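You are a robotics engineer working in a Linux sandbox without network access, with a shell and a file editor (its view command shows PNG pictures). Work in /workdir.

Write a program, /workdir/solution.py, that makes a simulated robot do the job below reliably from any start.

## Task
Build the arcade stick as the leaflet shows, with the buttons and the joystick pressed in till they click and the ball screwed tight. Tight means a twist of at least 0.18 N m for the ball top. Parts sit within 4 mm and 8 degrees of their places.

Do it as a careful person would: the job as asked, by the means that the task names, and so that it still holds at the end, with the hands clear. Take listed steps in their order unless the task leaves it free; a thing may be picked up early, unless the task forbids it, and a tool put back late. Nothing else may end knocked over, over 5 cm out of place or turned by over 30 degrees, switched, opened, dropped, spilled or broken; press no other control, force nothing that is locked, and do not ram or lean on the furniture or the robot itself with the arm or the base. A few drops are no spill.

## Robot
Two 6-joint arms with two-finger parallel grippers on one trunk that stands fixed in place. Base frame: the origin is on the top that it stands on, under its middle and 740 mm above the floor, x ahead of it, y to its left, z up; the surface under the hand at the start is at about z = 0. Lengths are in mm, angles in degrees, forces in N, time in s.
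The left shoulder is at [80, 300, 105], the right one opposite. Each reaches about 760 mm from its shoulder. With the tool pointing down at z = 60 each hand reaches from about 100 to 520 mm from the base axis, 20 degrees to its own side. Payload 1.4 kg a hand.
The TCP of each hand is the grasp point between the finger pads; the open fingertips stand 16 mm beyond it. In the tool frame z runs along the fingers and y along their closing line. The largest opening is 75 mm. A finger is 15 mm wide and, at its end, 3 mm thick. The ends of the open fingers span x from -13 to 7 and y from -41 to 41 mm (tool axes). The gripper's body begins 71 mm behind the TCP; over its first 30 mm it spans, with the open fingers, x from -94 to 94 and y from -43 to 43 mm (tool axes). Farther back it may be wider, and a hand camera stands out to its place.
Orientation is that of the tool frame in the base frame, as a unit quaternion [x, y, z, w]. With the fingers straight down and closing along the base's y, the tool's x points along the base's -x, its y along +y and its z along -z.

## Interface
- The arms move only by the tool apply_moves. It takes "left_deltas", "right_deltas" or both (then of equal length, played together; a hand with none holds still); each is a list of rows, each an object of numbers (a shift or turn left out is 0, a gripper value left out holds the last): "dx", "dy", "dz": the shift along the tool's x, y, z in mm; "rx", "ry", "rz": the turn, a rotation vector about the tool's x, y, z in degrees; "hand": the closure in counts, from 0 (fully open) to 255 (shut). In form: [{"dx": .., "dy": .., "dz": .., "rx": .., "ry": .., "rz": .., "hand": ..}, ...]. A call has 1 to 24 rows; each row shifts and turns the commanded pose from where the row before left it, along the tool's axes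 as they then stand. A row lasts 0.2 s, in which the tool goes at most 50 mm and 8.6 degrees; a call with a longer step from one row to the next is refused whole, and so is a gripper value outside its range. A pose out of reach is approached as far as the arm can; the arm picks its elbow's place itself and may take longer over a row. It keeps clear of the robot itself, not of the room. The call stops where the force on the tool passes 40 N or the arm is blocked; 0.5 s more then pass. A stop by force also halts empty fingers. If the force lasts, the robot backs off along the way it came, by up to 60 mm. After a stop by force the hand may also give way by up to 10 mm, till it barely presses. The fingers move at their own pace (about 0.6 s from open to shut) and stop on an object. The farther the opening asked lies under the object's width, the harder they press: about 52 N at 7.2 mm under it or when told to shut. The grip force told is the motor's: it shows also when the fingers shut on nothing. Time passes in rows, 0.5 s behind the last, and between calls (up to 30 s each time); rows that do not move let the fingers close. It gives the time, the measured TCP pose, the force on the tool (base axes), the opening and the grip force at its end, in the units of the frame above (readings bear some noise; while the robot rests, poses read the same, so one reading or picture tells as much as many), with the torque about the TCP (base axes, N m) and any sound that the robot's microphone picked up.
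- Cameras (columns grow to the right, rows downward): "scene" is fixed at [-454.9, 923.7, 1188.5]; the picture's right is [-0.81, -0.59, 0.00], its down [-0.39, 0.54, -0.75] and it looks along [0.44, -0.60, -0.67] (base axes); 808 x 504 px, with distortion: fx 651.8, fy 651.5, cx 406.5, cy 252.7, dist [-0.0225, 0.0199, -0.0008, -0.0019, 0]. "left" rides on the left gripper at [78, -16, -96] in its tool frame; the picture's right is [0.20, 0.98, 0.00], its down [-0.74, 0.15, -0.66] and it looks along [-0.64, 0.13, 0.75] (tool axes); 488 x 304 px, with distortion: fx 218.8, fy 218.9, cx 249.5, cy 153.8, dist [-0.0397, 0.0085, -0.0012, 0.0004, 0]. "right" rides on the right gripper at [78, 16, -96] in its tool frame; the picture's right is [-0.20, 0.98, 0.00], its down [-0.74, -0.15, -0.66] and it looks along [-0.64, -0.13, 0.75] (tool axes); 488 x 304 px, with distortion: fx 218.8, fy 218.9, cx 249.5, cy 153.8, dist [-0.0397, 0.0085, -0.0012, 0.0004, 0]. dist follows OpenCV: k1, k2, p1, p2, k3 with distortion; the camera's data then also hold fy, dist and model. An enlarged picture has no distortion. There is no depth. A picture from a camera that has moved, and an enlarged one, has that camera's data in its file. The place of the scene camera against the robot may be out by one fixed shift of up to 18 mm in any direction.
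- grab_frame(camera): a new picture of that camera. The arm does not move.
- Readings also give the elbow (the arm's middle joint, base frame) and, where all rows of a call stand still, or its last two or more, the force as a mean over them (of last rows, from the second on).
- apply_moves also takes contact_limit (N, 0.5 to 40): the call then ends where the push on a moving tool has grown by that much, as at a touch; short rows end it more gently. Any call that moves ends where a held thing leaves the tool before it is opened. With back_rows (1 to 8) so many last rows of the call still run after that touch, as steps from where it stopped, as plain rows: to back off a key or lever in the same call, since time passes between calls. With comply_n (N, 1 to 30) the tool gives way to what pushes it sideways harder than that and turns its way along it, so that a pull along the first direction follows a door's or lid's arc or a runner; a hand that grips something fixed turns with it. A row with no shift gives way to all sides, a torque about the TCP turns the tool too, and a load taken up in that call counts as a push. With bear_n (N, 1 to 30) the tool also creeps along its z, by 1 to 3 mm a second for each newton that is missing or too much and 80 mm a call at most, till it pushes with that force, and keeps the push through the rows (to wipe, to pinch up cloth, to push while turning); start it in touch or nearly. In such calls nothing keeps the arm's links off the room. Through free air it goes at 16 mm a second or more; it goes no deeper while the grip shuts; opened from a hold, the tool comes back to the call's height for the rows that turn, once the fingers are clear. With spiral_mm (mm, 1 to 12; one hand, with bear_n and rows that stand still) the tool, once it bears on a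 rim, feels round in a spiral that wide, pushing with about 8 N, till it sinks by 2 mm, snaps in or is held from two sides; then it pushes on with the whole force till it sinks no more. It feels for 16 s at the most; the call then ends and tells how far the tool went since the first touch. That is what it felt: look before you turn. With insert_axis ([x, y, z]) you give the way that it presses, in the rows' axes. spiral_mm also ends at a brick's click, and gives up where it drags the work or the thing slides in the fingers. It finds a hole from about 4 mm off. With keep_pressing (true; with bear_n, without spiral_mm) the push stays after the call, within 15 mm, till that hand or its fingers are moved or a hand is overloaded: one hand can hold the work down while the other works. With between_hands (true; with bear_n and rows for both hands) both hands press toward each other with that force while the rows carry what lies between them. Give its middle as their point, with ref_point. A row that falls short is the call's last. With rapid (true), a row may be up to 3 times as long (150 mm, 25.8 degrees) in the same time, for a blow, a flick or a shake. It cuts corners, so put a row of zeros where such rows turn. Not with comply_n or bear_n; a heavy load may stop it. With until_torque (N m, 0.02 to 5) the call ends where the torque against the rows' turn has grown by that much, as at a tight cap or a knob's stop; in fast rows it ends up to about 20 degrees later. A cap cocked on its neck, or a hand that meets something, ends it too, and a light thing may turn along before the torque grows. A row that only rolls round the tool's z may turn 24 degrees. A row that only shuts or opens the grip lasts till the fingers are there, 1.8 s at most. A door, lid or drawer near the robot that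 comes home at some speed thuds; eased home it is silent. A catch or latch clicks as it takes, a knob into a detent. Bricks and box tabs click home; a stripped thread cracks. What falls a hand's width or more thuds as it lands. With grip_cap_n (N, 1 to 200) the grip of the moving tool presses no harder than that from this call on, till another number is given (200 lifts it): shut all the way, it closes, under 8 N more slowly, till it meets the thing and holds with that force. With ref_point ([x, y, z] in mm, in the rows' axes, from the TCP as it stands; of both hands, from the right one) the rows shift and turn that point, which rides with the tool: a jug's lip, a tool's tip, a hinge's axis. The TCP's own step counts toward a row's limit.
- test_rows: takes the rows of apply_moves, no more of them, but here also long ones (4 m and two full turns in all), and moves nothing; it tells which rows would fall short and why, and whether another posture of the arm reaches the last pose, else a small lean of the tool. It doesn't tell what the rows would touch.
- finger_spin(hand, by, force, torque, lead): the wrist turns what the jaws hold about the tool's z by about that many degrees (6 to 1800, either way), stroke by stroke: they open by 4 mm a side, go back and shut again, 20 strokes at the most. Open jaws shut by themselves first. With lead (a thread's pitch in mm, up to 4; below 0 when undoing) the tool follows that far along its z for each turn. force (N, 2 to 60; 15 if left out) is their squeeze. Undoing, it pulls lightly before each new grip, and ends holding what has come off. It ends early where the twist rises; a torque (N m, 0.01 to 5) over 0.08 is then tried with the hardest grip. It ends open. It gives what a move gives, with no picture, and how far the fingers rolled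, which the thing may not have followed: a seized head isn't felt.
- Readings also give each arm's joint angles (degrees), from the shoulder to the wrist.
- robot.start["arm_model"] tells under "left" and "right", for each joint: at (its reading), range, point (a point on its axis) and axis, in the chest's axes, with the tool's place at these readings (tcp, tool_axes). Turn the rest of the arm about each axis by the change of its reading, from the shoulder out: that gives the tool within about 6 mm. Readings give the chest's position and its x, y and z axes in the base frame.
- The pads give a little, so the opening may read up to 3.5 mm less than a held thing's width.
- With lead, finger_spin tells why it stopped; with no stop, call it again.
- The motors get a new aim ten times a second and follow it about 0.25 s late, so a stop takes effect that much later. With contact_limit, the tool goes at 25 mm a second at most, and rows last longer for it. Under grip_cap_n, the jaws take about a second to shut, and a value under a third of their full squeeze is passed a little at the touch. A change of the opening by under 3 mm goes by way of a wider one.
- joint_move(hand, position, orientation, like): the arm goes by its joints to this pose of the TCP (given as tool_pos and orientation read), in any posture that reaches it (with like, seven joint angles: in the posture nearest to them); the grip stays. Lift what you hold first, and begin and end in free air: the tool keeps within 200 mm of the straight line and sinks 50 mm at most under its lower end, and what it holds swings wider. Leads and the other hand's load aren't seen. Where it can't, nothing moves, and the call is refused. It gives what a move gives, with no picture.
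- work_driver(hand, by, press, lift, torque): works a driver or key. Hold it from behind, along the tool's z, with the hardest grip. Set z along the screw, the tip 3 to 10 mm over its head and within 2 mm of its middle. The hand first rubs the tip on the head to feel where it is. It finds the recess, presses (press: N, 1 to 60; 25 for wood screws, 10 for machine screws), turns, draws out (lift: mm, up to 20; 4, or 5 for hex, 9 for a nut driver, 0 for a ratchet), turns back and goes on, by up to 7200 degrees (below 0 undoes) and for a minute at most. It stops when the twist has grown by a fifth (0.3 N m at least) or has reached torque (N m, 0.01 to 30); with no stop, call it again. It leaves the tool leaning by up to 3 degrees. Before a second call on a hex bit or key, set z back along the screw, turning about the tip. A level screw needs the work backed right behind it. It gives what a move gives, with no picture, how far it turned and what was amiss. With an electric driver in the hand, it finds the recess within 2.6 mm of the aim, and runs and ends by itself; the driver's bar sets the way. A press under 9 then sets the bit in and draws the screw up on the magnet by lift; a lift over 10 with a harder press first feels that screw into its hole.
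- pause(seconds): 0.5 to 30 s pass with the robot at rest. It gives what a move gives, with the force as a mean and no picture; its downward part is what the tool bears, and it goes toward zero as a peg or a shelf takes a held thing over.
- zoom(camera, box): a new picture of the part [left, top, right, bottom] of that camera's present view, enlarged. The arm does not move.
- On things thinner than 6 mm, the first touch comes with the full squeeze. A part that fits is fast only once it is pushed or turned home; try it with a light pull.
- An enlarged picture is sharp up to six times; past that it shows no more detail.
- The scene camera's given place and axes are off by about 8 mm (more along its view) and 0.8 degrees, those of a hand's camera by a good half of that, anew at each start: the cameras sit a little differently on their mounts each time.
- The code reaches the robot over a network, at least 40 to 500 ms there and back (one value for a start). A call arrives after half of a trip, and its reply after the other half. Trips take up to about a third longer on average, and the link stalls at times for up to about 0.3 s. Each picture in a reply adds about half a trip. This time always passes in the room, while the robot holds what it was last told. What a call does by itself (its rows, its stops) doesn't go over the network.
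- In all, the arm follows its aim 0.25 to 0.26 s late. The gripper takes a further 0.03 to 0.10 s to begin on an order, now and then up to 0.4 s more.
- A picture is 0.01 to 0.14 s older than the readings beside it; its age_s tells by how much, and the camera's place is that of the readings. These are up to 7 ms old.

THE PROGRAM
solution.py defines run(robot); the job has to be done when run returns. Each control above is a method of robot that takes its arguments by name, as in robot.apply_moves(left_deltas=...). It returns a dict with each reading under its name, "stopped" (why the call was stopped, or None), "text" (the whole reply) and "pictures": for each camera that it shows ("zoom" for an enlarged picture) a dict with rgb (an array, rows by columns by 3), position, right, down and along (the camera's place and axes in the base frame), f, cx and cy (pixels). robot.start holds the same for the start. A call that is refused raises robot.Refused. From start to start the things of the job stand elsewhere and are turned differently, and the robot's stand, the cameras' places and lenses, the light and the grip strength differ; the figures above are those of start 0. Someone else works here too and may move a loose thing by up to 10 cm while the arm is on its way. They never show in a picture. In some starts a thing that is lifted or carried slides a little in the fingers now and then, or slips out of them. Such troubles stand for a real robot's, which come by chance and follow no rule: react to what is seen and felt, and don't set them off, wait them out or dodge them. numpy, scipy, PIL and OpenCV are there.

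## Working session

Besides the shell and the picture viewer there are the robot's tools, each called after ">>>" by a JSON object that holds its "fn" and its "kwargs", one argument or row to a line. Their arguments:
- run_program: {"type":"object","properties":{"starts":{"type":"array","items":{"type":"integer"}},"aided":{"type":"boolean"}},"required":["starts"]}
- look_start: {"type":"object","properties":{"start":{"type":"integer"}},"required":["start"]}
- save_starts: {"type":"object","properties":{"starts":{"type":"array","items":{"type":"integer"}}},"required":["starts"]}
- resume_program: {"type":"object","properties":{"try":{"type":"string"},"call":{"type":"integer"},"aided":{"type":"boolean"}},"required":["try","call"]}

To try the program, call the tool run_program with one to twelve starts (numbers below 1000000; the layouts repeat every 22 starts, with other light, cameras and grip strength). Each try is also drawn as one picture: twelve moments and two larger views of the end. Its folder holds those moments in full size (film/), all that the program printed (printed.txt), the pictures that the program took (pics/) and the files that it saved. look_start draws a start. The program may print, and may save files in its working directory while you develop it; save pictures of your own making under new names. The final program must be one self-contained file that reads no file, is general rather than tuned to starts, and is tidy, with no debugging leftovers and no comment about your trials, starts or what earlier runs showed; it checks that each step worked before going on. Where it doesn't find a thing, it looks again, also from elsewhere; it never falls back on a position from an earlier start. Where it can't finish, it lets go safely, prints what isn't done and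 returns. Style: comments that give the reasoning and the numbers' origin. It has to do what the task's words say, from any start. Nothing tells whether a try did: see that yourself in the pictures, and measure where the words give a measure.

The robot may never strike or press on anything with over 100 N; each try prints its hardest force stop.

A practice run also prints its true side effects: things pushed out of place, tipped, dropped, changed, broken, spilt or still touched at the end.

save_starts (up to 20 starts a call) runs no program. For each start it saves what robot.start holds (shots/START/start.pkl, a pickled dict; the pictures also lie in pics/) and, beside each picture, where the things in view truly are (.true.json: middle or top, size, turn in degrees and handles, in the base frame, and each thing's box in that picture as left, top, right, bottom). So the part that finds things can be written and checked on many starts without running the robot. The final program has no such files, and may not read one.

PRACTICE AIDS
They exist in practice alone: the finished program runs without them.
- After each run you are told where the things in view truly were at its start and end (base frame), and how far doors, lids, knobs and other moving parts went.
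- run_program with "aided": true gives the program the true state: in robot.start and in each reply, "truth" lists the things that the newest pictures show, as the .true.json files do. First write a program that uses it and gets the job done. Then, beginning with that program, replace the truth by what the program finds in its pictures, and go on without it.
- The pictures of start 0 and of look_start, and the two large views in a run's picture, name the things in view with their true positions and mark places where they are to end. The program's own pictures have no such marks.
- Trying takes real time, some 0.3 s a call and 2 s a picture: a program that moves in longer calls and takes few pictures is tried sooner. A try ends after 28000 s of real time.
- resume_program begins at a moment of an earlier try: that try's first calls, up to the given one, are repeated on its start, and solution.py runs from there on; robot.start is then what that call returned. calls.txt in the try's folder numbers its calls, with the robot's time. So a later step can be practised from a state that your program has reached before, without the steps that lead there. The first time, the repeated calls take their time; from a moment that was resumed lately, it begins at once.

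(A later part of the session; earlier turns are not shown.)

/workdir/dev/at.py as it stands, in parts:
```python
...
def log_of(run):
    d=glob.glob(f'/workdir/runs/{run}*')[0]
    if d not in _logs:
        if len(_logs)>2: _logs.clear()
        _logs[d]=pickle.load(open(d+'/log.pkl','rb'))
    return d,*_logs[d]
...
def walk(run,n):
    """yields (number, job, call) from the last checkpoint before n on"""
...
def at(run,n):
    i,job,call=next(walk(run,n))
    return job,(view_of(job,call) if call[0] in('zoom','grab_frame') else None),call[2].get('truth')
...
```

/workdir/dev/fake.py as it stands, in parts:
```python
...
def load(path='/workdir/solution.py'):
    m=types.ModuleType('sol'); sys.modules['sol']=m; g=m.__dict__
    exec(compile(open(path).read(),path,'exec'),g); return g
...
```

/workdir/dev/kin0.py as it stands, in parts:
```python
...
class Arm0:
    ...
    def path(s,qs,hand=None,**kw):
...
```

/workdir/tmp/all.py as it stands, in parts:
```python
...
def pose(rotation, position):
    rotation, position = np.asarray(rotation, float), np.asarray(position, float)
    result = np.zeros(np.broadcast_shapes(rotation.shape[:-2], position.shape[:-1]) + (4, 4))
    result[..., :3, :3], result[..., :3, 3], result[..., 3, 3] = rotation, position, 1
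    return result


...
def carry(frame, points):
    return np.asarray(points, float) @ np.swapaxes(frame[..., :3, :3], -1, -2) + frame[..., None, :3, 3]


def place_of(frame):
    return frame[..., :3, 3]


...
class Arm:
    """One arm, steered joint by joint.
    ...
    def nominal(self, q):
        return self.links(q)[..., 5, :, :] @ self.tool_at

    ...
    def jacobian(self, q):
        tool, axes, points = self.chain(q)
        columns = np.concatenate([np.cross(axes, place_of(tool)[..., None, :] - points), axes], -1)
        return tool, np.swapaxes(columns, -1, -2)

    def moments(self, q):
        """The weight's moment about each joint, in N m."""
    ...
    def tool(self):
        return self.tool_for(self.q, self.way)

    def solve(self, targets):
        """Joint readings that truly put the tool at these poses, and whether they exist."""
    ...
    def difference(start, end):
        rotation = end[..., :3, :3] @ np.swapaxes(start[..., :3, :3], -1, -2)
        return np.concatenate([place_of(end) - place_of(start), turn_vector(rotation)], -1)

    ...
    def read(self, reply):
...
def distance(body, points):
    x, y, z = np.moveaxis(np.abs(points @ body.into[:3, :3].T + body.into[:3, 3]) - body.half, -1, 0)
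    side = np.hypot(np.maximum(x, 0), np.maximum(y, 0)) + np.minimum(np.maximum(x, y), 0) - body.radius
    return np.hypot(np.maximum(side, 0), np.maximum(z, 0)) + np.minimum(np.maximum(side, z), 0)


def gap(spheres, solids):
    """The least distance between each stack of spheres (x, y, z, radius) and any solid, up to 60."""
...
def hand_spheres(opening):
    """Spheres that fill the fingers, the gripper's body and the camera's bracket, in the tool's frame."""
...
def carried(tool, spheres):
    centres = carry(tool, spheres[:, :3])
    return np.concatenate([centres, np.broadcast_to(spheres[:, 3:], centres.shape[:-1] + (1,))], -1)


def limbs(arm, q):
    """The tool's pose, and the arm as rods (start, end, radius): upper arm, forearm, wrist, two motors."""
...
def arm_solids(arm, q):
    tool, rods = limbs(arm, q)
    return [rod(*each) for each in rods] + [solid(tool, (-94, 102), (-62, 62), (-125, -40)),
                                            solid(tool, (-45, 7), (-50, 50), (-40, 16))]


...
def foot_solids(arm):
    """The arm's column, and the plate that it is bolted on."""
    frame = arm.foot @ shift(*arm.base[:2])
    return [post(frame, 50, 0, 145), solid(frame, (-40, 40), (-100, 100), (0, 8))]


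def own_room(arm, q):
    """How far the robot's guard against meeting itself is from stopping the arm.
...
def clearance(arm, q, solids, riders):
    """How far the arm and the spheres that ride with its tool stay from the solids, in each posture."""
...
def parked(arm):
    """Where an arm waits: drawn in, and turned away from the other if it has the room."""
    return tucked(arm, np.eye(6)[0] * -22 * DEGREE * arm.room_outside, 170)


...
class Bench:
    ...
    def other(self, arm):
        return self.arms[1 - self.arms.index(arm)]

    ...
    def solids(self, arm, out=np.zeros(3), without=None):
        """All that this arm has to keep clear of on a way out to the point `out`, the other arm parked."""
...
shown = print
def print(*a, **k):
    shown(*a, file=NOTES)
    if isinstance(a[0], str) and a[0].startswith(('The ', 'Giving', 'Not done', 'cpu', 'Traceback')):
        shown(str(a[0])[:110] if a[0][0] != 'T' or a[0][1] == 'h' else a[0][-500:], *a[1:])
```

```bash
cd /workdir; cat > tmp/q.py <<'EOF'
exec(open('/workdir/dev/at.py').read())
np.set_printoptions(precision=0,suppress=True,linewidth=250)
for i,job,(n,k,r) in walk('029_start116',331):
    if i>352: break
    a=job.arm; o=job.bench.other(a)
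    H=hand_spheres(a.opening)
    shown(i,n,len(k.get('left_deltas',[])),a.side,place_of(a.tool),np.degrees(a.q),'own',own_room(a,a.q[None]).round(),'gap',gap(carried(a.tool[None],H),arm_solids(o,parked(o))).round(),gap(carried(a.tool[None],H),foot_solids(o)).round(),clearance(a,a.q[None],job.bench.solids(a),H).round(), 'other',np.array(r['right_joint angles']) if not isinstance(r,str) and 'right_joint angles' in r else '')
for run,ns in (('029_start100',(95,96,187,188)),):
  d,start,calls=log_of(run)
  for i in ns:
    n,k,r=calls[i-1]
    shown(i,n,[(t['name'],t['centre'],t['tilt']) for t in r.get('truth',[]) if t['centre'][2]>50 and 'button' in t['name']], r.get('left_force'), r.get('right_force'))
EOF
python3 tmp/q.py; grep -A22 "538.9 \[346" runs/029_start116/notes.txt | cut -c1-150
```

```text
331 apply_moves 0 right [ 218. -363.  177.] [-22. -27. 113.  78.  90.   0.] own [33.] gap [60.] [60.] [33.] other [-22. -27.   0. 113.  78.  90.   0.]
332 apply_moves 24 left [ 131. -180.  111.] [ 85.  21.  87.  30. 100.  14.] own [53.] gap [33.] [60.] [32.] other [-22. -27.   0. 113.  78.  90.   0.]
333 apply_moves 3 left [ 110. -193.  102.] [ 88.  23.  87.  27. 101.  15.] own [53.] gap [37.] [39.] [36.] other [-22. -27.   0. 113.  78.  90.   0.]
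334 grab_frame 0 left [ 110. -193.  102.] [ 88.  23.  87.  27. 101.  15.] own [53.] gap [37.] [39.] [36.] other 
335 zoom 0 left [ 110. -193.  102.] [ 88.  23.  87.  27. 101.  15.] own [53.] gap [37.] [39.] [36.] other 
336 apply_moves 10 left [ 119. -211.   69.] [ 86.  28.  87.  22. 100.  14.] own [53.] gap [23.] [19.] [20.] other [-22. -27.   0. 113.  78.  90.   0.]
337 joint_move 0 left [ 119. -212.   70.] [ 87.  28.  87.  22. 100.  14.] own [53.] gap [23.] [19.] [19.] other [-22. -27.   0. 113.  78.  90.   0.]
338 apply_moves 9 left [ 119. -210.   93.] [ 86.  27.  82.  28. 101.  14.] own [53.] gap [23.] [21.] [21.] other [-22. -27.   0. 113.  78.  90.   0.]
339 apply_moves 24 left [117. -80. 189.] [ 94.  20.  67.  79. 104. -55.] own [53.] gap [60.] [60.] [53.] other [-22. -27.   0. 113.  78.  90.   0.]
340 apply_moves 12 left [ 117. -118.  184.] [ 95.  28.  59.  80. 107. -69.] own [53.] gap [60.] [60.] [53.] other [-22. -27.   0. 113.  78.  90.   0.]
341 joint_move 0 left [ 117. -118.  185.] [ 95.  28.  59.  80. 107. -69.] own [53.] gap [60.] [60.] [53.] other [-22. -27.   0. 113.  78.  90.   0.]
342 apply_moves 10 left [ 117. -118.  185.] [ 95.  28.  59.  80. 107. -69.] own [53.] gap [60.] [60.] [53.] other [-22. -27.   0. 113.  78.  90.   0.]
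343 joint_move 0 left [ 117. -118.  185.] [ 95.  28.  59.  80. 107. -69.] own [53.] gap [60.] [60.] [53.] other [-22. -27.   0. 113.  78.  90.   0.]
344 apply_moves 9 left [ 117. -118.  188.] [ 95.  28.  58.  81. 107. -69.] own [53.] gap [60.] [60.] [53.] other [-22. -27.   0. 113.  78.  90.   0.]
345 joint_move 0 left [ 117. -117.  188.] [ 95.  28.  58.  81. 107. -69.] own [53.] gap [60.] [60.] [53.] other [-22. -27.   0. 113.  78.  90.   0.]
346 apply_moves 9 left [ 117. -116.  188.] [ 95.  28.  58.  82. 107. -69.] own [53.] gap [59.] [60.] [53.] other [-22. -27.   0. 113.  78.  90.   0.]
347 joint_move 0 left [ 117. -116.  189.] [ 95.  28.  57.  82. 107. -69.] own [53.] gap [59.] [60.] [53.] other [-22. -27.   0. 113.  78.  90.   0.]
348 apply_moves 10 left [ 117. -116.  216.] [ 95.  26.  54.  83. 107. -69.] own [53.] gap [57.] [60.] [53.] other [-22. -27.   0. 113.  78.  90.   0.]
349 apply_moves 24 left [248. 344. 192.] [ -9. -21. 105.  77.  92.  -9.] own [45.] gap [60.] [60.] [45.] other [-22. -27.   0. 113.  78.  90.   0.]
350 apply_moves 5 left [216. 365. 177.] [-22. -27. 112.  76.  89.  -0.] own [37.] gap [60.] [60.] [37.] other [-22. -27.   0. 113.  78.  90.   0.]
351 apply_moves 0 right [ 134. -224.   99.] [ 28. -17. 128.  82.  84.  20.] own [4.] gap [60.] [60.] [4.] other [ 28. -17.   0. 128.  82.  84.  20.]
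352 grab_frame 0 right [ 134. -224.   99.] [ 28. -17. 128.  82.  84.  20.] own [4.] gap [60.] [60.] [4.] other 
95 zoom [('small purple button', [144.0, -53.0, 73.0], 1)] None None
96 joint_move [('small purple button', [143.0, -53.0, 58.0], 2)] [0.2, -0.7, 1.5] [0.1, 0.0, -0.5]
187 pause [('blue arcade button', [120.0, 20.0, 71.0], 0)] [0.3, -1.1, 0.2] [0.2, -0.2, -0.9]
188 joint_move [('blue arcade button', [120.0, 20.0, 57.0], 2)] [-0.1, -0.9, -0.3] [0.0, 0.1, 1.7]
 538.9 [346] SETBACK
 542.5 [348] --- shaft sleeve right 14.3 True [ 122.4 -224.5   15.5] pitch 11 tilt 0
 554.7 [353] seen [ 1.7 -3.8 -0.9] [ 0.2 -0.1 -0.9] 2.3 0.92
 559.8 [355] gripped [-0.8 -0.9 -0.2 -0.5  0.5  0.1] 14.8 F [ 0.8 -0.7  3.5]
 566.2 [358] held 0.82 n 9 [-0.2  0.1  0.3 -0.2  0.2  0. ]
 566.2 [358] case [ 0.5 -0.7  0.2  0.1 -0.1 -0. ] F [1.7 0.5 1.3]
 568.2 [360] held 0.95 n 19 [-0.1 -0.  -0.1  0.4  0.1  0. ]
 568.2 [360] case [ 0.8 -0.3  0.3  0.5 -0.1  0.1] F [0.2 1.4 0.9]
 568.2 [360] seen [ 0.5 -0.3 43.6 -0.6 -0.2 -0. ] F [0.2 1.4 0.9]
 572.3 [364] trimmed [ 0.1 -0.  46.6  0.4 -0.   0. ] F [ 1.2  0.1 -0.1]
 580.1 [372] tap [-0.9  0.4 -8.9  0.   0.   0. ] [0. 0.] F [-0.5 -0.2  1.8]
 580.1 [372] sunk [-0.4 -1.  22.1 -5.5 -0.7 -0.1] F [-0.5 -0.2  1.8]
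 582.8 [373] lowered [-0.3 -0.7  6.2 -0.   0.1  0.2] F [1.4 0.4 0.4]
 585.4 [375] case [ 0.2  0.7  0.1  0.8 -0.   0.3] F [ 0.  -0.6 -1.9]
 585.4 [375] seated 1.00 n 47 [ 0.2 -0.1  0.2 -1.   0.2  0. ] [0.81, 0.72, 0.61] 0.29
 585.4 [375] --- ball top left 6.8 True [500.3  65.7  16. ] pitch 34 tilt 0
 593.6 [379] seen [-0.7  2.8 -1. ] [ 0.8  0.  -1. ] 2.3 0.8
 602.6 [385] gripped [-0.7 -0.6  0.6 -0.1  0.2 -0.2] 33.0 F [-0.1 -0.1 -0.2]
 606.5 [387] held 0.91 n 29 [ 1.8 -2.   0.4  0.   0.   0. ]
 606.5 [387] case [-0.7 -0.1 -0.7  0.2  0.   0.2] F [-2.7  4.1 -2.8]
 608.5 [389] held 0.94 n 51 [-1.2  1.7  0.9 -0.   0.  -0. ]
 608.5 [389] case [ 1.4  1.5 -0.6  0.2 -0.2  0.4] F [ 1.4 -3.8  0.7]
 608.5 [389] seen [-0.4 -0.2 10.2  0.2  0.9 -0.1] F [ 1.4 -3.8  0.7]
```

```bash
cd /workdir; cat > tmp/q.py <<'EOF'
exec(open('/workdir/dev/at.py').read())
np.set_printoptions(precision=0,suppress=True,linewidth=250)
for i,job,(n,k,r) in walk('029_start116',336):
    if i>346: break
    if i not in (336,340,346): continue
    a=job.arm; o=job.bench.other(a)
    tool,rods=limbs(a,a.q); S=arm_solids(o,parked(o))+foot_solids(o)
    shown(i,'tool x',tool[:3,0]*100,'other rods',[(s,e) for s,e,_ in limbs(o,parked(o))[1]][:3])
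    for name,(s,e,rad) in zip(('upper','fore','wrist','palm','motor'),rods):
        P=np.linspace(s,e,12); shown('  ',name,e,np.array([distance(b,P).min()-rad for b in S]))
    for name,sp in (('hand',hand_spheres(a.opening)),('cam',np.array([[*carry(a.given_mount, [(0, 0, -10)])[0], 24]])),('guard',np.array([(84, 1.25 * a.given_mount[1, 3], -139, 25)])),('guard2',np.array([(-42, 0, -78, 61)])),('g3',np.array([(0, 42, -62, 19), (0, -42, -62, 19), (3, 29, -2, 12), (3, -29, -2, 12)]))):
        c=carried(tool,sp); shown('  ',name,np.array([(distance(b,c[:,:3])-c[:,3]).min() for b in S]))
EOF
python3 tmp/q.py; grep -l "other arm" runs/*/notes.txt runs/*/printed.txt 2>/dev/null
```

```text
336 tool x [-29.  69. -67.] other rods [(array([  76., -308.,  107.]), array([ -37., -265.,  342.])), (array([ -37., -265.,  342.]), array([ 188., -352.,  417.])), (array([ 188., -352.,  417.]), array([ 209., -360.,  346.]))]
   upper [ 66. 153. 336.] [350. 346. 448. 457. 466. 376. 462. 406. 427.]
   fore [ 86. -92. 279.] [124. 135. 223. 229. 242. 124. 222. 166. 248.]
   wrist [  91. -140.  222.] [ 85. 132. 198. 203. 226.  85. 175.  99. 183.]
   palm [ 101. -165.  192.] [ 71. 139. 192. 192. 223.  70. 156.  71. 153.]
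   motor [ 88. -86. 177.] [116. 172. 238. 240. 265. 123. 205. 117. 165.]
   hand [ 23. 144. 164. 152. 195.  30. 101.  20.  44.]
   cam [147. 245. 326. 320. 358. 186. 269. 130. 109.]
   guard [161. 231. 329. 326. 361. 197. 283. 150. 140.]
   guard2 [ 21. 141. 160. 152. 193.  20. 107.  11.  85.]
   g3 [ 42. 199. 243. 231. 272. 106. 161.  26.  47.]
340 tool x [91. 35. 23.] other rods [(array([  76., -308.,  107.]), array([ -37., -265.,  342.])), (array([ -37., -265.,  342.]), array([ 188., -352.,  417.])), (array([ 188., -352.,  417.]), array([ 209., -360.,  346.]))]
   upper [ 45. 154. 336.] [347. 340. 454. 464. 475. 381. 471. 407. 428.]
   fore [ 25. -88. 403.] [108. 113. 226. 250. 272. 193. 309. 262. 368.]
   wrist [  26. -102.  329.] [ 97.  96. 230. 243. 265. 151. 270. 200. 298.]
   palm [  38. -110.  291.] [101. 102. 238. 244. 263. 135. 249. 171. 265.]
   motor [ 31. -33. 317.] [141. 138. 272. 279. 298. 185. 296. 224. 306.]
   hand [ 71.  97. 216. 222. 238. 107. 198. 109. 176.]
   cam [213. 213. 255. 261. 265. 184. 253. 240. 303.]
   guard [217. 209. 259. 265. 272. 197. 274. 261. 332.]
   guard2 [ 70.  94. 204. 210. 230.  90. 194. 106. 192.]
   g3 [111. 138. 195. 201. 218.  91. 179. 119. 184.]
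346 tool x [91. 34. 23.] other rods [(array([  76., -308.,  107.]), array([ -37., -265.,  342.])), (array([ -37., -265.,  342.]), array([ 188., -352.,  417.])), (array([ 188., -352.,  417.]), array([ 209., -360.,  346.]))]
   upper [ 45. 154. 336.] [346. 340. 454. 464. 475. 381. 470. 407. 428.]
   fore [ 25. -87. 406.] [109. 115. 226. 251. 273. 196. 312. 266. 372.]
   wrist [  26. -100.  333.] [ 99.  97. 230. 244. 266. 154. 272. 203. 302.]
   palm [  38. -108.  295.] [102. 103. 238. 244. 263. 137. 251. 175. 269.]
   motor [ 31. -32. 321.] [142. 139. 272. 280. 299. 187. 299. 227. 310.]
   hand [ 59.  96. 202. 208. 226.  93. 184. 106. 180.]
   cam [215. 213. 255. 261. 266. 186. 256. 243. 308.]
   guard [218. 209. 260. 266. 272. 199. 277. 265. 336.]
   guard2 [ 71.  94. 205. 211. 230.  91. 196. 110. 196.]
   g3 [113. 137. 196. 202. 218.  92. 180. 122. 188.]
runs/029_start116/notes.txt
```

```bash
cd /workdir; cat > tmp/q.py <<'EOF'
exec(open('/workdir/dev/at.py').read())
np.set_printoptions(precision=1,suppress=True,linewidth=250)
for n0 in (95,187):
  for i,job,(n,k,r) in walk('029_start100',n0):
    if i>n0+2: break
    a=job.arm
    shown(i,n,k.get('position') and np.array(k['position']),place_of(a.nominal(a.q)),np.degrees(a.q),r.get('time_s'),r.get(a.side+'_opening'),r.get(a.side+'_torque'),r.get('heard'))
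    if i==n0+1: shown(r['text'][:400])
EOF
python3 tmp/q.py; sed -n '/The purple button/,+14p' runs/029_start100/notes.txt | cut -c1-140; grep -n "^Seat\|^SNAP_SEATS\|^SEATS\|_SEAT =" -A2 src/d_models.py
```

```text
95 zoom None [153.5 -38.7  88.1] [ 80.6  25.7  81.7  76.1  89.7 -59.6] None None None None
96 joint_move [153.3 -37.   65.3] [152.3 -38.   73.3] [ 80.9  28.3  81.6  76.1  89.8 -59.5] 203.0 25.9 [-0.05, 0.01, 0.03] None
time_s: 203.0
left_tool_pos: [152.3, -38.0, 73.3]
left_orientation: [0.94, 0.338, 0.008, -0.052]
left_force: [0.2, -0.7, 1.5]
left_torque: [-0.05, 0.01, 0.03]
left_opening: 25.9
left_grasp_force: 54.4
left_joint angles: [80.9, 28.3, 0.0, 81.6, 76.1, 89.8, -59.5]
left_elbow: [82.9, 157.0, 337.1]
right_tool_pos: [227.6, -297.1, 172.6]
right_orientation: [0.002, 0.989, 0.011, 0.148]
right_force: [0.1
97 joint_move [152.3 -38.   73.3] [152.2 -38.   73.4] [ 80.9  28.3  81.6  76.1  89.8 -59.5] 204.1 25.9 [0.0, 0.0, -0.01] None
187 pause None [119.2  19.2  89.8] [78.5 21.7 86.7 71.7 87.7 -1.5] 364.3 31.7 [0.02, 0.04, 0.0] None
188 joint_move [119.5  17.7  67.6] [118.   19.9  76.2] [78.7 24.4 86.4 71.7 87.5 -1.5] 365.8 31.7 [0.0, -0.04, 0.03] None
time_s: 365.8
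left_tool_pos: [205.5, 362.7, 170.7]
left_orientation: [-0.192, 0.973, 0.032, 0.122]
left_force: [-0.1, -0.9, -0.3]
left_torque: [0.03, -0.01, 0.01]
left_opening: 0.0
left_grasp_force: 41.7
left_joint angles: [-22.4, -27.1, 0.0, 113.7, 78.9, 90.8, -0.2]
left_elbow: [-32.9, 262.2, 340.1]
right_tool_pos: [118.0, 19.9, 76.2]
right_orientation: [-0.643, 0.765, 0.003, -0.031]
right_force:
189 joint_move [118.   19.9  76.2] [117.8  19.9  76.3] [78.7 24.4 86.4 71.7 87.4 -1.5] 366.9 31.7 [0.02, -0.01, -0.02] None
The purple button: the left arm was stopped: stopped (left hand): the force on the tool passed its limit at 40 N (the readings are from afte
 203.0 [96] SETBACK
 211.8 [100] held 0.96 n 25 [-0.1 -0.2 -0.3 -0.1  0.2 -0. ]
 211.8 [100] case [-0.5  0.4  0.3 -0.1  0.1 -0. ] F [ 0.7 -3.4  1.4]
 214.1 [102] held 0.98 n 46 [-0.5  0.4  1.1  0.5  0.4  0. ]
 214.1 [102] case [-0.8  0.2 -0.3 -0.1 -0.  -0.1] F [ 0.3 -0.2  0.9]
 214.1 [102] seen [-0.2  1.2 29.2  0.6 -0.3 -0.3] F [ 0.3 -0.2  0.9]
 219.3 [106] trimmed [-1.1 -0.2 25.   0.6 -0.4 -0.3] F [ 0.2 -0.4  0.2]
 221.6 [108] sunk [ 0.5  0.8 12.1  2.  -2.  -0.2] F [-0.4  1.7  2.8]
 224.3 [110] case [-1.5  1.3 -0.4 -0.1  0.4  0.1] F [ 0.   1.1 -2.2]
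 224.3 [110] seated 1.00 n 62 [ 1.  -0.3 -1.  -0.2  0.7 -0. ] [1.0, 0.87, 0.69] 0.32
   [112] apply_moves: heard: snap
 229.3 [112] pressed [2.3 1.8 0.2 0.  0.  0. ] 8 F [0.  1.8 7.4]
 232.2 [114] --- red button right 3.5 True [ 258.  -212.6   15. ] pitch 0 tilt 0
 240.0 [118] seen [ 0.4  0.6 -1.2] [ 0.5  0.1 -1.2] 2.3 0.98
83:Seat = namedtuple("Seat", "kind place entry rim stop")
84-BUTTON_SEATS = [Seat(BUTTONS[colour], (x, y, -FLANGE_AT), FLANGE_AT, FLANGE_AT, 10.5) for colour, x, y in (
85-    ("orange", 26, 60), ("purple", 68, 60),
--
88:STICK_SEAT = Seat(JOYSTICK, (-89, -10, -PLATE_AT), PLATE_AT, PLATE_AT, 2.0)
89-
90-
--
96:WASHER_SEAT = seat_on_shaft(WASHER, PLATE_TOP, SHOULDER_AT, PLATE_TOP + 10)
97:SLEEVE_SEAT = seat_on_shaft(SLEEVE, PLATE_TOP + WASHER.height, SHOULDER_AT, PLATE_TOP + 7)
98:BALL_SEAT = seat_on_shaft(BALL, SHOULDER_AT, SHAFT_TOP, SHOULDER_AT + 2)
99:SNAP_SEATS = BUTTON_SEATS + [STICK_SEAT]
100:SEATS = SNAP_SEATS + [WASHER_SEAT, SLEEVE_SEAT, BALL_SEAT]
101-
102-
```

```bash
cd /workdir; cat > tmp/fr.py <<'EOF'
exec(open('/workdir/dev/at.py').read())
import os
out=[]
for d in sorted(glob.glob('/workdir/runs/02[5-9]*')):
    if not os.path.exists(d+'/log.pkl') or not glob.glob(d+'/ck_*'): continue
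    start,calls=pickle.load(open(d+'/log.pkl','rb'))
    if 'arm_model' not in start: print('skip',d); continue
    link=types.SimpleNamespace(start=dict(start,pictures={k:dict(p,rgb=None) for k,p in start['pictures'].items()}))
    arms={s:Arm(link,s) for s in('left','right')}
    for i,(n,k,r) in enumerate(calls[:900]):
        if isinstance(r,str) or 'left_tool_pos' not in r: continue
        if n=='joint_move' and i+1<len(calls) and calls[i+1][0]=='pause' and not r['stopped']:
            a=arms[k['hand']]; q0=a.q.copy(); aim=q0.copy()
            T=pose(Rotation.from_quat(k['orientation']).as_matrix(),k['position'])
            for _ in range(8):
                t,J=a.jacobian(aim); aim=aim+np.linalg.solve(J,a.difference(t,T))
            a.read(r); q1=a.q.copy(); a.read(calls[i+1][2])
            out.append(dict(run=os.path.basename(d),i=i+1,side=a.side,q0=q0,aim=aim,q1=q1,q=a.q.copy(),M=a.moments(a.q),F=a.force.copy(),z=a.nominal(a.q)[2,3],op=a.opening,lev=a.jacobian(a.q)[1][2,1]))
        for a in arms.values(): a.read(r)
pickle.dump(out,open('/workdir/tmp/fr.pkl','wb')); print(len(out))
EOF
python3 tmp/fr.py; cat > tmp/q.py <<'EOF'
import pickle,numpy as np
np.set_printoptions(precision=2,suppress=True,linewidth=200)
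D=pickle.load(open('/workdir/tmp/fr.pkl','rb'))
for j in (1,):
  for key in sorted({(d['run'],d['side']) for d in D}):
    E=[d for d in D if (d['run'],d['side'])==key]
    mv=np.degrees([d['q'][j]-d['q0'][j] for d in E]); lag=np.degrees([d['aim'][j]-d['q'][j] for d in E]); M=np.abs([d['M'][j] for d in E]); F=np.array([d['F'][2] for d in E])
    up=mv<-0.15; dn=mv>0.15
    f=lambda m:'n%3d M %.1f..%.1f lag %s'%(m.sum(),M[m].min(),M[m].max(),np.percentile(lag[m],[10,50,90])) if m.any() else ''
    print(key,'UP',f(up),'| DOWN',f(dn))
EOF
python3 tmp/q.py
```

```text
('025_start67', 'right') UP n  3 M 6.5..10.8 lag [-1.64 -1.51 -1.13] | DOWN n 16 M 4.4..10.1 lag [0.8  1.05 1.18]
('025_start72', 'right') UP n  8 M 5.0..8.1 lag [-1.23 -0.9  -0.61] | DOWN n 56 M 3.0..11.1 lag [0.6  1.68 3.31]
('025_start75', 'right') UP n  2 M 7.0..7.1 lag [-1.37 -1.24 -1.12] | DOWN n 33 M 1.8..12.0 lag [0.68 1.04 1.34]
('026_start78', 'left') UP n  1 M 9.7..9.7 lag [-1.3 -1.3 -1.3] | DOWN n  6 M 8.7..9.1 lag [0.93 1.04 1.15]
('026_start78', 'right') UP  | DOWN n 14 M 6.9..10.8 lag [0.78 0.98 1.34]
('026_start89', 'left') UP n 15 M 6.0..8.6 lag [-1.46 -1.23 -1.02] | DOWN n 30 M 6.2..10.6 lag [0.81 1.13 2.35]
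('026_start89', 'right') UP n  5 M 2.3..9.7 lag [-1.55 -1.4  -0.5 ] | DOWN n 20 M 2.5..12.1 lag [0.69 1.05 1.29]
('026_start94', 'right') UP n  1 M 9.6..9.6 lag [-1.24 -1.24 -1.24] | DOWN n  9 M 5.9..10.4 lag [0.85 1.   1.13]
('028_start89', 'left') UP n 50 M 7.1..8.6 lag [-1.74 -1.36 -0.95] | DOWN n 65 M 7.5..10.5 lag [0.75 1.   2.03]
('029_start100', 'left') UP n 14 M 9.2..11.6 lag [-1.69 -1.48 -1.27] | DOWN n 26 M 6.7..11.3 lag [0.77 1.14 1.82]
('029_start100', 'right') UP n  2 M 3.1..9.7 lag [-1.37 -1.3  -1.23] | DOWN n 11 M 7.5..9.5 lag [0.9  1.12 1.39]
('029_start116', 'left') UP n  8 M 10.9..11.0 lag [-1.87 -1.49 -1.36] | DOWN n 10 M 10.3..11.1 lag [1.01 1.2  1.8 ]
('029_start116', 'right') UP n  5 M 5.0..10.5 lag [-1.04 -1.   -0.76] | DOWN n 38 M 4.6..10.5 lag [0.56 0.74 1.02]
('029_start121', 'left') UP n 29 M 11.0..11.5 lag [-1.98 -1.7  -1.43] | DOWN n 20 M 11.1..11.5 lag [0.53 1.4  1.76]
('029_start121', 'right') UP n 65 M 1.8..10.6 lag [-1.69 -1.39 -1.11] | DOWN n 75 M 1.9..12.4 lag [0.7  1.82 2.38]
```

```bash
cd /workdir; cat > tmp/q.py <<'EOF'
import pickle,numpy as np
np.set_printoptions(precision=2,suppress=True,linewidth=200)
D=pickle.load(open('/workdir/tmp/fr.pkl','rb'))
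MV=np.degrees([d['q']-d['q0'] for d in D]); LAG=np.degrees([d['aim']-d['q'] for d in D]); M=np.array([d['M'] for d in D]); F=np.array([d['F'] for d in D]); Z=np.array([d['z'] for d in D]); OP=np.array([d['op'] for d in D])
free=(np.linalg.norm(F,axis=1)<3.0)
print('mean M',M.mean(0),M.std(0))
for j in range(6):
  for s in (-1,1):
    m=(s*MV[:,j]>0.15)&free
    if j==1 and s==1: m&=LAG[:,1]<1.7
    if m.sum()<8: continue
    A=np.c_[np.ones(m.sum()),np.abs(M[m,j]),np.minimum(np.abs(MV[m,j]),2)]; y=s*LAG[m,j]
    w=np.ones(len(y))
    for _ in range(10):
        c=np.linalg.lstsq(A*w[:,None],y*w,rcond=None)[0]; r=y-A@c; w=1/np.sqrt(1+(r/0.15)**2)
    print(j,s,m.sum(),'coef',c,'mad',np.median(abs(r)).round(2),'median lag',np.median(y).round(2),'mad0',np.median(abs(y-np.median(y))).round(2), 'p10/90',np.percentile(y,[10,90]))
# non moving joints: how large a lag did they bear
for j in range(6):
    m=(abs(MV[:,j])<0.03)&free
    print(j,'stuck lag pct',np.percentile(LAG[m,j],[1,10,90,99]))
E=[d for d in D if d['run']=='029_start121' and d['side']=='left' and 684<=d['i']<=735]
for d in E: print(d['i'],'aim-q0',np.degrees(d['aim']-d['q0'])[1:5],'moved',np.degrees(d['q1']-d['q0'])[1:5],'then',np.degrees(d['q']-d['q1'])[1:5],'lag',np.degrees(d['aim']-d['q'])[1:5])
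EOF
python3 tmp/q.py
```

```text
mean M [ 0.    8.33  5.32  0.29  0.01 -0.  ] [0.   1.81 0.35 0.32 0.06 0.  ]
0 -1 9 coef [-0.55  0.    2.3 ] mad 0.07 median lag -0.0 mad0 0.06 p10/90 [-0.19  0.06]
0 1 17 coef [-0.25  0.    0.71] mad 0.06 median lag -0.12 mad0 0.08 p10/90 [-0.22  0.35]
1 -1 172 coef [ 0.67  0.1  -0.2 ] mad 0.12 median lag 1.37 mad0 0.17 p10/90 [0.97 1.71]
1 1 266 coef [ 0.31  0.08 -0.04] mad 0.12 median lag 0.9 mad0 0.16 p10/90 [0.61 1.22]
2 -1 24 coef [-0.03  0.   -0.99] mad 0.0 median lag -0.18 mad0 0.02 p10/90 [-0.38 -0.16]
2 1 35 coef [-2.2   0.37  0.57] mad 0.1 median lag -0.05 mad0 0.19 p10/90 [-0.24  0.34]
3 -1 197 coef [ 0.53  0.51 -0.21] mad 0.15 median lag 0.52 mad0 0.17 p10/90 [-0.2  0.8]
3 1 96 coef [ 0.67  0.09 -0.4 ] mad 0.11 median lag 0.51 mad0 0.14 p10/90 [0.26 0.76]
4 -1 124 coef [ 0.53  0.55 -0.  ] mad 0.14 median lag 0.54 mad0 0.14 p10/90 [0.05 0.85]
4 1 165 coef [ 0.52  0.53 -0.04] mad 0.13 median lag 0.53 mad0 0.13 p10/90 [0.13 0.85]
0 stuck lag pct [-0.24 -0.14  0.15  0.25]
1 stuck lag pct [-1.67 -0.54  0.14  1.18]
2 stuck lag pct [-0.22 -0.03  0.05  0.52]
3 stuck lag pct [-1.13 -0.68  0.22  0.83]
4 stuck lag pct [-0.73 -0.19  0.23  0.66]
5 stuck lag pct [-0.17 -0.11  0.18  0.22]
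684 aim-q0 [-2.23  0.53 -0.43 -0.68] moved [-0.1   0.01 -0.01 -0.14] then [-0.5   0.1  -0.09  0.05] lag [-1.63  0.42 -0.33 -0.59]
686 aim-q0 [ 0.71  0.53 -0.45 -0.04] moved [ 0.13 -0.02  0.07  0.09] then [ 0.04 -0.01  0.01  0.  ] lag [ 0.53  0.56 -0.53 -0.13]
688 aim-q0 [ 2.2   0.53  0.02 -0.04] moved [0.71 0.04 0.05 0.01] then [-0.01  0.03 -0.08  0.03] lag [ 1.5   0.46  0.05 -0.08]
690 aim-q0 [-1.93  0.53 -0.77 -0.93] moved [-0.17  0.06 -0.06 -0.23] then [-0.06  0.02  0.   -0.52] lag [-1.69  0.45 -0.71 -0.18]
692 aim-q0 [-2.02  0.53 -0.98  1.13] moved [-0.33  0.09 -0.08  0.13] then [-0.12 -0.04 -0.    0.37] lag [-1.56  0.48 -0.89  0.62]
694 aim-q0 [-0.56  0.53 -1.16  0.07] moved [ 0.04  0.02 -0.02 -0.06] then [0. 0. 0. 0.] lag [-0.6   0.52 -1.13  0.13]
696 aim-q0 [ 1.9   0.53 -0.58  0.07] moved [ 0.13  0.52 -0.19  0.07] then [ 0.02  0.2  -0.   -0.  ] lag [ 1.75 -0.18 -0.39  0.01]
698 aim-q0 [ 1.64 -3.48  1.97  0.07] moved [ 0.61 -2.15  0.92  0.01] then [-0.05 -0.32  0.31 -0.04] lag [ 1.09 -1.01  0.74  0.1 ]
700 aim-q0 [ 1.35 -0.21  0.19  0.07] moved [ 0.11 -0.04 -0.02  0.02] then [ 0.19 -0.07  0.02  0.04] lag [ 1.05 -0.1   0.19  0.02]
702 aim-q0 [ 0.05 -0.21  0.92 -0.67] moved [-0.1   0.08  0.18 -0.21] then [-0.01  0.   -0.   -0.1 ] lag [ 0.17 -0.29  0.74 -0.36]
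704 aim-q0 [ 2.61 -0.21  0.19  0.19] moved [ 0.72 -0.07  0.01  0.08] then [ 0.04 -0.04 -0.    0.1 ] lag [ 1.85 -0.1   0.19  0.01]
706 aim-q0 [-1.5  -0.21 -0.59  0.19] moved [-0.24  0.14 -0.08 -0.07] then [-0.03 -0.    0.01 -0.04] lag [-1.22 -0.35 -0.52  0.3 ]
708 aim-q0 [-1.62 -0.21 -0.8   0.19] moved [-0.   -0.01 -0.    0.  ] then [ 0.01 -0.03 -0.02 -0.  ] lag [-1.62 -0.16 -0.77  0.19]
710 aim-q0 [-2.01 -0.21 -1.    0.19] moved [-0.07  0.02 -0.01  0.03] then [-0.02 -0.    0.01 -0.  ] lag [-1.92 -0.23 -1.01  0.17]
712 aim-q0 [ 1.2  -0.21 -0.46  0.19] moved [ 0.2  -0.13 -0.12  0.06] then [ 0.01  0.01  0.   -0.06] lag [ 0.99 -0.1  -0.34  0.2 ]
714 aim-q0 [-2.29 -0.21 -1.36  0.19] moved [-0.23  0.11 -0.1  -0.02] then [-0.25  0.   -0.1   0.  ] lag [-1.8  -0.32 -1.16  0.21]
716 aim-q0 [-0.8  -0.21 -1.44  0.19] moved [ 0.06  0.   -0.26 -0.02] then [0. 0. 0. 0.] lag [-0.87 -0.21 -1.17  0.21]
718 aim-q0 [ 1.63 -0.21 -0.62  0.19] moved [ 0.16 -0.09  0.06  0.05] then [ 0.05 -0.02 -0.    0.  ] lag [ 1.42 -0.1  -0.68  0.14]
720 aim-q0 [-2.07 -0.21 -1.38  1.16] moved [-0.22  0.12 -0.16  0.59] then [-0.04  0.   -0.01  0.29] lag [-1.81 -0.33 -1.21  0.28]
722 aim-q0 [-0.81 -0.21 -1.34 -1.17] moved [ 0.04 -0.03 -0.31 -0.38] then [ 0.    0.03 -0.17 -0.08] lag [-0.86 -0.21 -0.85 -0.71]
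724 aim-q0 [-1.97 -0.21  0.6  -0.16] moved [-0.07  0.02  0.09  0.  ] then [-0.01 -0.04  0.08 -0.03] lag [-1.89 -0.19  0.42 -0.13]
726 aim-q0 [ 1.72 -0.21 -0.13 -0.16] moved [ 0.17 -0.06  0.03  0.03] then [ 0.01  0.08 -0.03 -0.06] lag [ 1.55 -0.22 -0.12 -0.13]
728 aim-q0 [-2.23 -0.21  0.54  0.66] moved [-0.14 -0.01  0.26  0.08] then [-0.53  0.07  0.23  0.03] lag [-1.57 -0.26  0.05  0.55]
730 aim-q0 [ 0.69 -0.21 -1.4   0.79] moved [ 0.17 -0.1   0.01  0.04] then [ 0.02 -0.   -0.01 -0.  ] lag [ 0.51 -0.1  -1.4   0.75]
732 aim-q0 [ 0.67 -0.21 -1.68  1.06] moved [-0.02  0.03 -0.17  0.48] then [ 0.02 -0.02 -0.04  0.19] lag [ 0.66 -0.22 -1.48  0.4 ]
734 aim-q0 [ 2.6  -0.21 -0.93 -0.15] moved [ 1.1  -0.02 -0.23 -0.04] then [ 0.01 -0.03 -0.02 -0.  ] lag [ 1.49 -0.17 -0.67 -0.12]
```

```bash
cd /workdir; cat > tmp/q.py <<'EOF'
import pickle,numpy as np
np.set_printoptions(precision=2,suppress=True,linewidth=200)
D=pickle.load(open('/workdir/tmp/fr.pkl','rb'))
MV=np.degrees([d['q']-d['q0'] for d in D]); LAG=np.degrees([d['aim']-d['q'] for d in D]); M=np.array([d['M'] for d in D]); F=np.array([d['F'] for d in D]); A0=np.degrees([d['aim']-d['q0'] for d in D])
RUN=np.array([d['run']+d['side'] for d in D])
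for j,edges in ((1,(0,5,7,8.5,10,11,13)),(3,(-1,-.1,.1,.3,.5,.7,1.2)),(4,(-1,-.05,.05,1))):
  print('joint',j)
  for lo,hi in zip(edges,edges[1:]):
    row=[]
    for s in (-1,1):
        m=(s*MV[:,j]>0.2)&(s*A0[:,j]>0.5)&(M[:,j]>lo)&(M[:,j]<=hi)&(np.linalg.norm(F,axis=1)<3.5)
        if j==1 and s==1: m&=LAG[:,1]<1.0+0.06*M[:,1]
        row.append('%+d n%3d %s'%(s,m.sum(),np.percentile(LAG[m,j],[15,50,85]) if m.any() else ''))
    print('  M',lo,hi,*row)
for r in sorted(set(RUN)):
    row=[]
    for j in (1,3,4):
      for s in(-1,1):
        m=(RUN==r)&(s*MV[:,j]>0.2)&(s*A0[:,j]>0.5)&(np.linalg.norm(F,axis=1)<3.5)
        if j==1 and s==1: m&=LAG[:,1]<1.0+0.06*M[:,1]
        pred=(0.4+0.085*abs(M[m,j])) if j==1 else 0.45+0.55*abs(M[m,j])
        row.append('%5.2f(%2d)'%(np.median(LAG[m,j]-s*pred) if m.any() else np.nan,m.sum()))
    print(r.ljust(18),*row)
EOF
python3 tmp/q.py
```

```text
joint 1
  M 0 5 -1 n  5 [-0.84 -0.72 -0.52] +1 n 14 [0.47 0.64 0.75]
  M 5 7 -1 n 13 [-1.2  -1.04 -0.89] +1 n 54 [0.58 0.73 0.86]
  M 7 8.5 -1 n 81 [-1.49 -1.31 -1.05] +1 n 85 [0.75 0.89 1.06]
  M 8.5 10 -1 n 57 [-1.71 -1.49 -1.32] +1 n 75 [0.81 0.98 1.21]
  M 10 11 -1 n  8 [-1.85 -1.57 -1.48] +1 n 15 [0.94 1.1  1.18]
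  M 11 13 -1 n 13 [-1.9  -1.76 -1.41] +1 n 20 [1.08 1.35 1.49]
joint 3
  M -1 -0.1 -1 n  1 [-0.38 -0.38 -0.38] +1 n  0 
  M -0.1 0.1 -1 n 26 [-0.63 -0.52 -0.38] +1 n 13 [0.4  0.49 0.72]
  M 0.1 0.3 -1 n 65 [-0.74 -0.58 -0.36] +1 n 45 [0.36 0.5  0.67]
  M 0.3 0.5 -1 n 16 [-0.72 -0.57 -0.49] +1 n 10 [0.33 0.46 0.72]
  M 0.5 0.7 -1 n  7 [-1.04 -0.78 -0.63] +1 n  1 [0.77 0.77 0.77]
  M 0.7 1.2 -1 n 12 [-1.17 -0.86 -0.66] +1 n  9 [0.26 0.55 0.72]
joint 4
  M -1 -0.05 -1 n 15 [-0.6  -0.53 -0.37] +1 n 20 [0.61 0.77 1.91]
  M -0.05 0.05 -1 n 67 [-0.78 -0.56 -0.4 ] +1 n 79 [0.4  0.54 0.71]
  M 0.05 1 -1 n 24 [-2.57 -0.76 -0.51] +1 n 34 [0.25 0.5  0.78]
025_start67right   -0.20( 3) -0.12(16) -0.05( 5)  0.11( 3) -0.37( 5)   nan( 0)
025_start72right   -0.03( 6) -0.27(24) -0.03( 6) -0.04( 3) -0.30( 3)  0.03( 4)
025_start75right   -0.24( 2) -0.11(22)  0.06(11)  0.08( 7) -0.16( 5)  0.27( 7)
026_start78left      nan( 0) -0.20( 5) -0.07( 2)  0.07( 2) -0.09( 2)   nan( 0)
026_start78right     nan( 0) -0.18(13)  0.11( 5) -0.04( 3)   nan( 0)  0.00( 3)
026_start89left    -0.21(15) -0.13(17)  0.02( 8) -0.22( 4) -0.06(17)  0.07(28)
026_start89right   -0.23( 5) -0.08(17)  0.08( 6)   nan( 0) -0.36( 4)  0.08( 6)
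026_start94right   -0.02( 1) -0.11( 7) -0.00( 5)  0.17( 1) -0.27( 3)  0.10( 4)
028_start89left    -0.25(48) -0.22(35) -0.02(16) -0.13(21) -0.15(12) -0.01(33)
029_start100left   -0.28(13) -0.18(19)  0.09( 6) -0.06( 2) -0.04(11)  0.27( 6)
029_start100right  -0.16( 1) -0.02( 8)  0.07( 6)  0.08( 2)  0.13( 4)  0.20( 2)
029_start116left   -0.30( 5) -0.14( 6)  0.26( 2) -0.63( 4) -0.34( 4)  0.21( 6)
029_start116right  -0.08( 4) -0.23(36) -0.04( 5)  0.53( 1) -0.02( 4)  0.07( 7)
029_start121left   -0.43(12)  0.05( 9)  0.18( 9) -0.44( 4) -0.01( 4)  0.14( 9)
029_start121right  -0.29(62) -0.14(29) -0.05(35)  0.02(21) -0.11(28) -0.01(18)
```

```bash
cd /workdir; grep -n "bias\|FRICTION" src/*.py dev/fake.py | cut -c1-170; sed -n 1,102p src/d_models.py
```

```text
src/b_arm.py:6:FRICTION = np.array([0.35, 1.0, 0.8, 0.55, 0.55, 0.55]) * DEGREE
src/b_arm.py:70:        self.bias = np.zeros(6)   # the part of aim minus reading that is not friction
src/b_arm.py:208:            self.aim_at(self.q + self.bias)
src/b_arm.py:213:            self.aim_at(self.q + self.bias)
src/b_arm.py:256:        lead, aims = np.clip(self.aim - self.q - self.bias, -FRICTION, FRICTION), []
src/b_arm.py:258:            lead = np.where(np.abs(after - before) > 0.03 * DEGREE, np.sign(after - before) * FRICTION, lead)
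src/b_arm.py:259:            aims.append(after + self.bias + lead)
src/b_arm.py:295:        self.aim_at(self.q + step + self.bias + side * FRICTION)
src/b_arm.py:298:            seen = np.clip(self.aim - self.q - side * FRICTION, -1.5 * DEGREE, 1.5 * DEGREE)
src/b_arm.py:299:            self.bias = np.where(side != 0, seen, self.bias)
src/b_arm.py:346:        goal = self.q + self.bias + self.lead_for(point, -force * UP) + np.eye(6)[1] * FRICTION
src/b_arm.py:352:        lead[5] += np.sign(lead[5]) * FRICTION[5]
src/b_arm.py:353:        self.aim_at(self.q + self.bias + lead)
src/j_job.py:59:        arm.bias = np.zeros(6)   # what was learnt while the hand was held back is wrong
src/j_job.py:406:        arm.aim_at(arm.q + arm.bias)
dev/fake.py:58:        q=np.clip(a.q,a.aim-FRICTION*.95,a.aim+FRICTION*.95); th=a.thing; stop=None
# ---------------------------------------------------------------- the parts and the case

# The plastics' colours against white (RGB), and their hues in degrees.
COLOURS = {"red": (0.76, 0.22, 0.19), "orange": (0.95, 0.50, 0.17), "yellow": (0.87, 0.71, 0.14),
           "green": (0.22, 0.55, 0.29), "blue": (0.21, 0.39, 0.79), "purple": (0.44, 0.27, 0.67)}
HUES = {"red": 3, "orange": 25, "yellow": 47, "green": 132, "blue": 221, "purple": 265}

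# Sizes as measured in enlarged pictures of the parts.
CASE_HEIGHT, CASE_HALF = 52.0, np.array([140.0, 88.0])
FLANGE_AT = 22.0        # a button's flange rests on the plate this far above its foot
PLATE_AT = 27.5         # likewise the joystick's mounting plate
PLATE_TOP, SHOULDER_AT, SHAFT_TOP = 29.0, 62.0, 73.0
STAND_HEIGHT = 14.0     # the washer lies on a loose wooden block
STAND = block((-18, 18), (-12, 12), (0, STAND_HEIGHT))
SLEEVE_HEIGHT = 31.0
BALL_RADIUS, BALL_MIDDLE = 17.5, 14.5


@dataclass(eq=False)
class Kind:
    """A kind of part.

    `pieces` model its outline; `radius` and `height` bound it.  The fingers close on
    `width`, at `grip` above the foot, and their tips reach `below` lower than that.
    `fallen` lists how else it can come to rest: the tilt of its axis and its middle's height.
    """
    name: str
    colour: str
    pieces: list
    radius: float
    height: float
    width: float
    grip: float
    below: float
    fallen: tuple = ()


def chroma(colour):
    """The direction in RGB in which a colour differs from every grey, so shadows don't show."""
    rgb = np.array(COLOURS[colour])
    return unit(rgb - rgb.mean()) * 0.7


def button(colour, body):
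    tint = chroma(colour)
    pieces = [Piece(np.vstack([ring(body - 1.5), drum(body, 1.8, FLANGE_AT)]), tint),
              Piece(np.vstack([drum(body + 1.95, FLANGE_AT, 24.8), ring(body + 1.1, 25.7)]), tint),
              Piece(np.vstack([drum(body - 2.75, 25, 28), ring(body - 3.8, 29.2), ring(5, 29.8)]), tint)]
    # On its side it rests on the foot's rim and on the wider flange, which lifts the top by 5 degrees.
    return Kind(colour + " button", colour, pieces, body + 2, 30.0, 2 * body + 3.9, 23.5, 9.0,
                ((85 * DEGREE, body + 1.3), (np.pi, 15.0)))


def ball_points():
    heights = BALL_RADIUS * np.sin(np.linspace(-np.arcsin(BALL_MIDDLE / BALL_RADIUS), 1.5, 22))
    return np.vstack([ring(np.sqrt(BALL_RADIUS ** 2 - z * z), BALL_MIDDLE + z) for z in heights])


def joystick_pieces():
    """Mounting plate, body, shaft, threaded stud, and the dark switch on each side of the body."""
    pieces = [Piece(block((-27, 27), (-27, 27), (PLATE_AT, PLATE_TOP)), GREY, False, either=1),
              Piece(block((-22.25, 22.25), (-22.25, 22.25), (0, PLATE_AT)), None, False),
              Piece(drum(4.5, PLATE_TOP, SHOULDER_AT), GREY, either=1),
              Piece(np.vstack([drum(3, SHOULDER_AT, SHAFT_TOP - 1), ring(2, SHAFT_TOP)]), GREY, either=1)]
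    for side in turn(np.arange(4)[:, None] * np.pi / 2 * UP):
        pieces.append(Piece(block((22.3,), (-12, 12), (5.5, 17.5)) @ side.T, DARK, False, faces=side[:, 0]))
    return pieces


BUTTONS = {colour: button(colour, 11.8 if colour in ("orange", "purple") else 14.8) for colour in COLOURS}
BUTTON_KINDS = list(BUTTONS.values())
JOYSTICK = Kind("joystick", None, joystick_pieces(), 38.0, SHAFT_TOP, 9.0, 50.0, 12.0)
WASHER = Kind("dust washer", None, [Piece(drum(20, 0, 2), DARK)], 20.0, 2.0, 40.0, 1.0, 6.0)
SLEEVE = Kind("shaft sleeve", "red", [Piece(drum(8, 0, SLEEVE_HEIGHT), chroma("red"))],
              8.0, SLEEVE_HEIGHT, 16.0, 23.0, 9.0, ((np.pi / 2, 8.0),))
BALL = Kind("ball top", "red", [Piece(ball_points(), chroma("red"))],
            BALL_RADIUS, 32.0, 2 * BALL_RADIUS, BALL_MIDDLE, 9.0)
KINDS = BUTTON_KINDS + [JOYSTICK, WASHER, SLEEVE, BALL]

# The leaflet's steps 2 to 8: which part goes where, with its foot in the case's frame.
# On the way there, so far above that place, it meets its hole or the stud (`entry`), the fit
# gets close (`rim`), and the hand has to stop (`stop`).
Seat = namedtuple("Seat", "kind place entry rim stop")
BUTTON_SEATS = [Seat(BUTTONS[colour], (x, y, -FLANGE_AT), FLANGE_AT, FLANGE_AT, 10.5) for colour, x, y in (
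    ("orange", 26, 60), ("purple", 68, 60),
    ("red", -16, -4), ("yellow", 26, 8), ("green", 68, 8), ("blue", 110, -4),
    ("green", -16, -48), ("blue", 26, -36), ("red", 68, -36), ("yellow", 110, -48))]
STICK_SEAT = Seat(JOYSTICK, (-89, -10, -PLATE_AT), PLATE_AT, PLATE_AT, 2.0)


def seat_on_shaft(kind, foot, rim, stop):
    return Seat(kind, (*STICK_SEAT.place[:2], foot - PLATE_AT), SHAFT_TOP - foot, rim - foot, stop - foot)


# The washer falls the last 10 mm, since the fingertips reach below it.
WASHER_SEAT = seat_on_shaft(WASHER, PLATE_TOP, SHOULDER_AT, PLATE_TOP + 10)
SLEEVE_SEAT = seat_on_shaft(SLEEVE, PLATE_TOP + WASHER.height, SHOULDER_AT, PLATE_TOP + 7)
BALL_SEAT = seat_on_shaft(BALL, SHOULDER_AT, SHAFT_TOP, SHOULDER_AT + 2)
SNAP_SEATS = BUTTON_SEATS + [STICK_SEAT]
SEATS = SNAP_SEATS + [WASHER_SEAT, SLEEVE_SEAT, BALL_SEAT]
```

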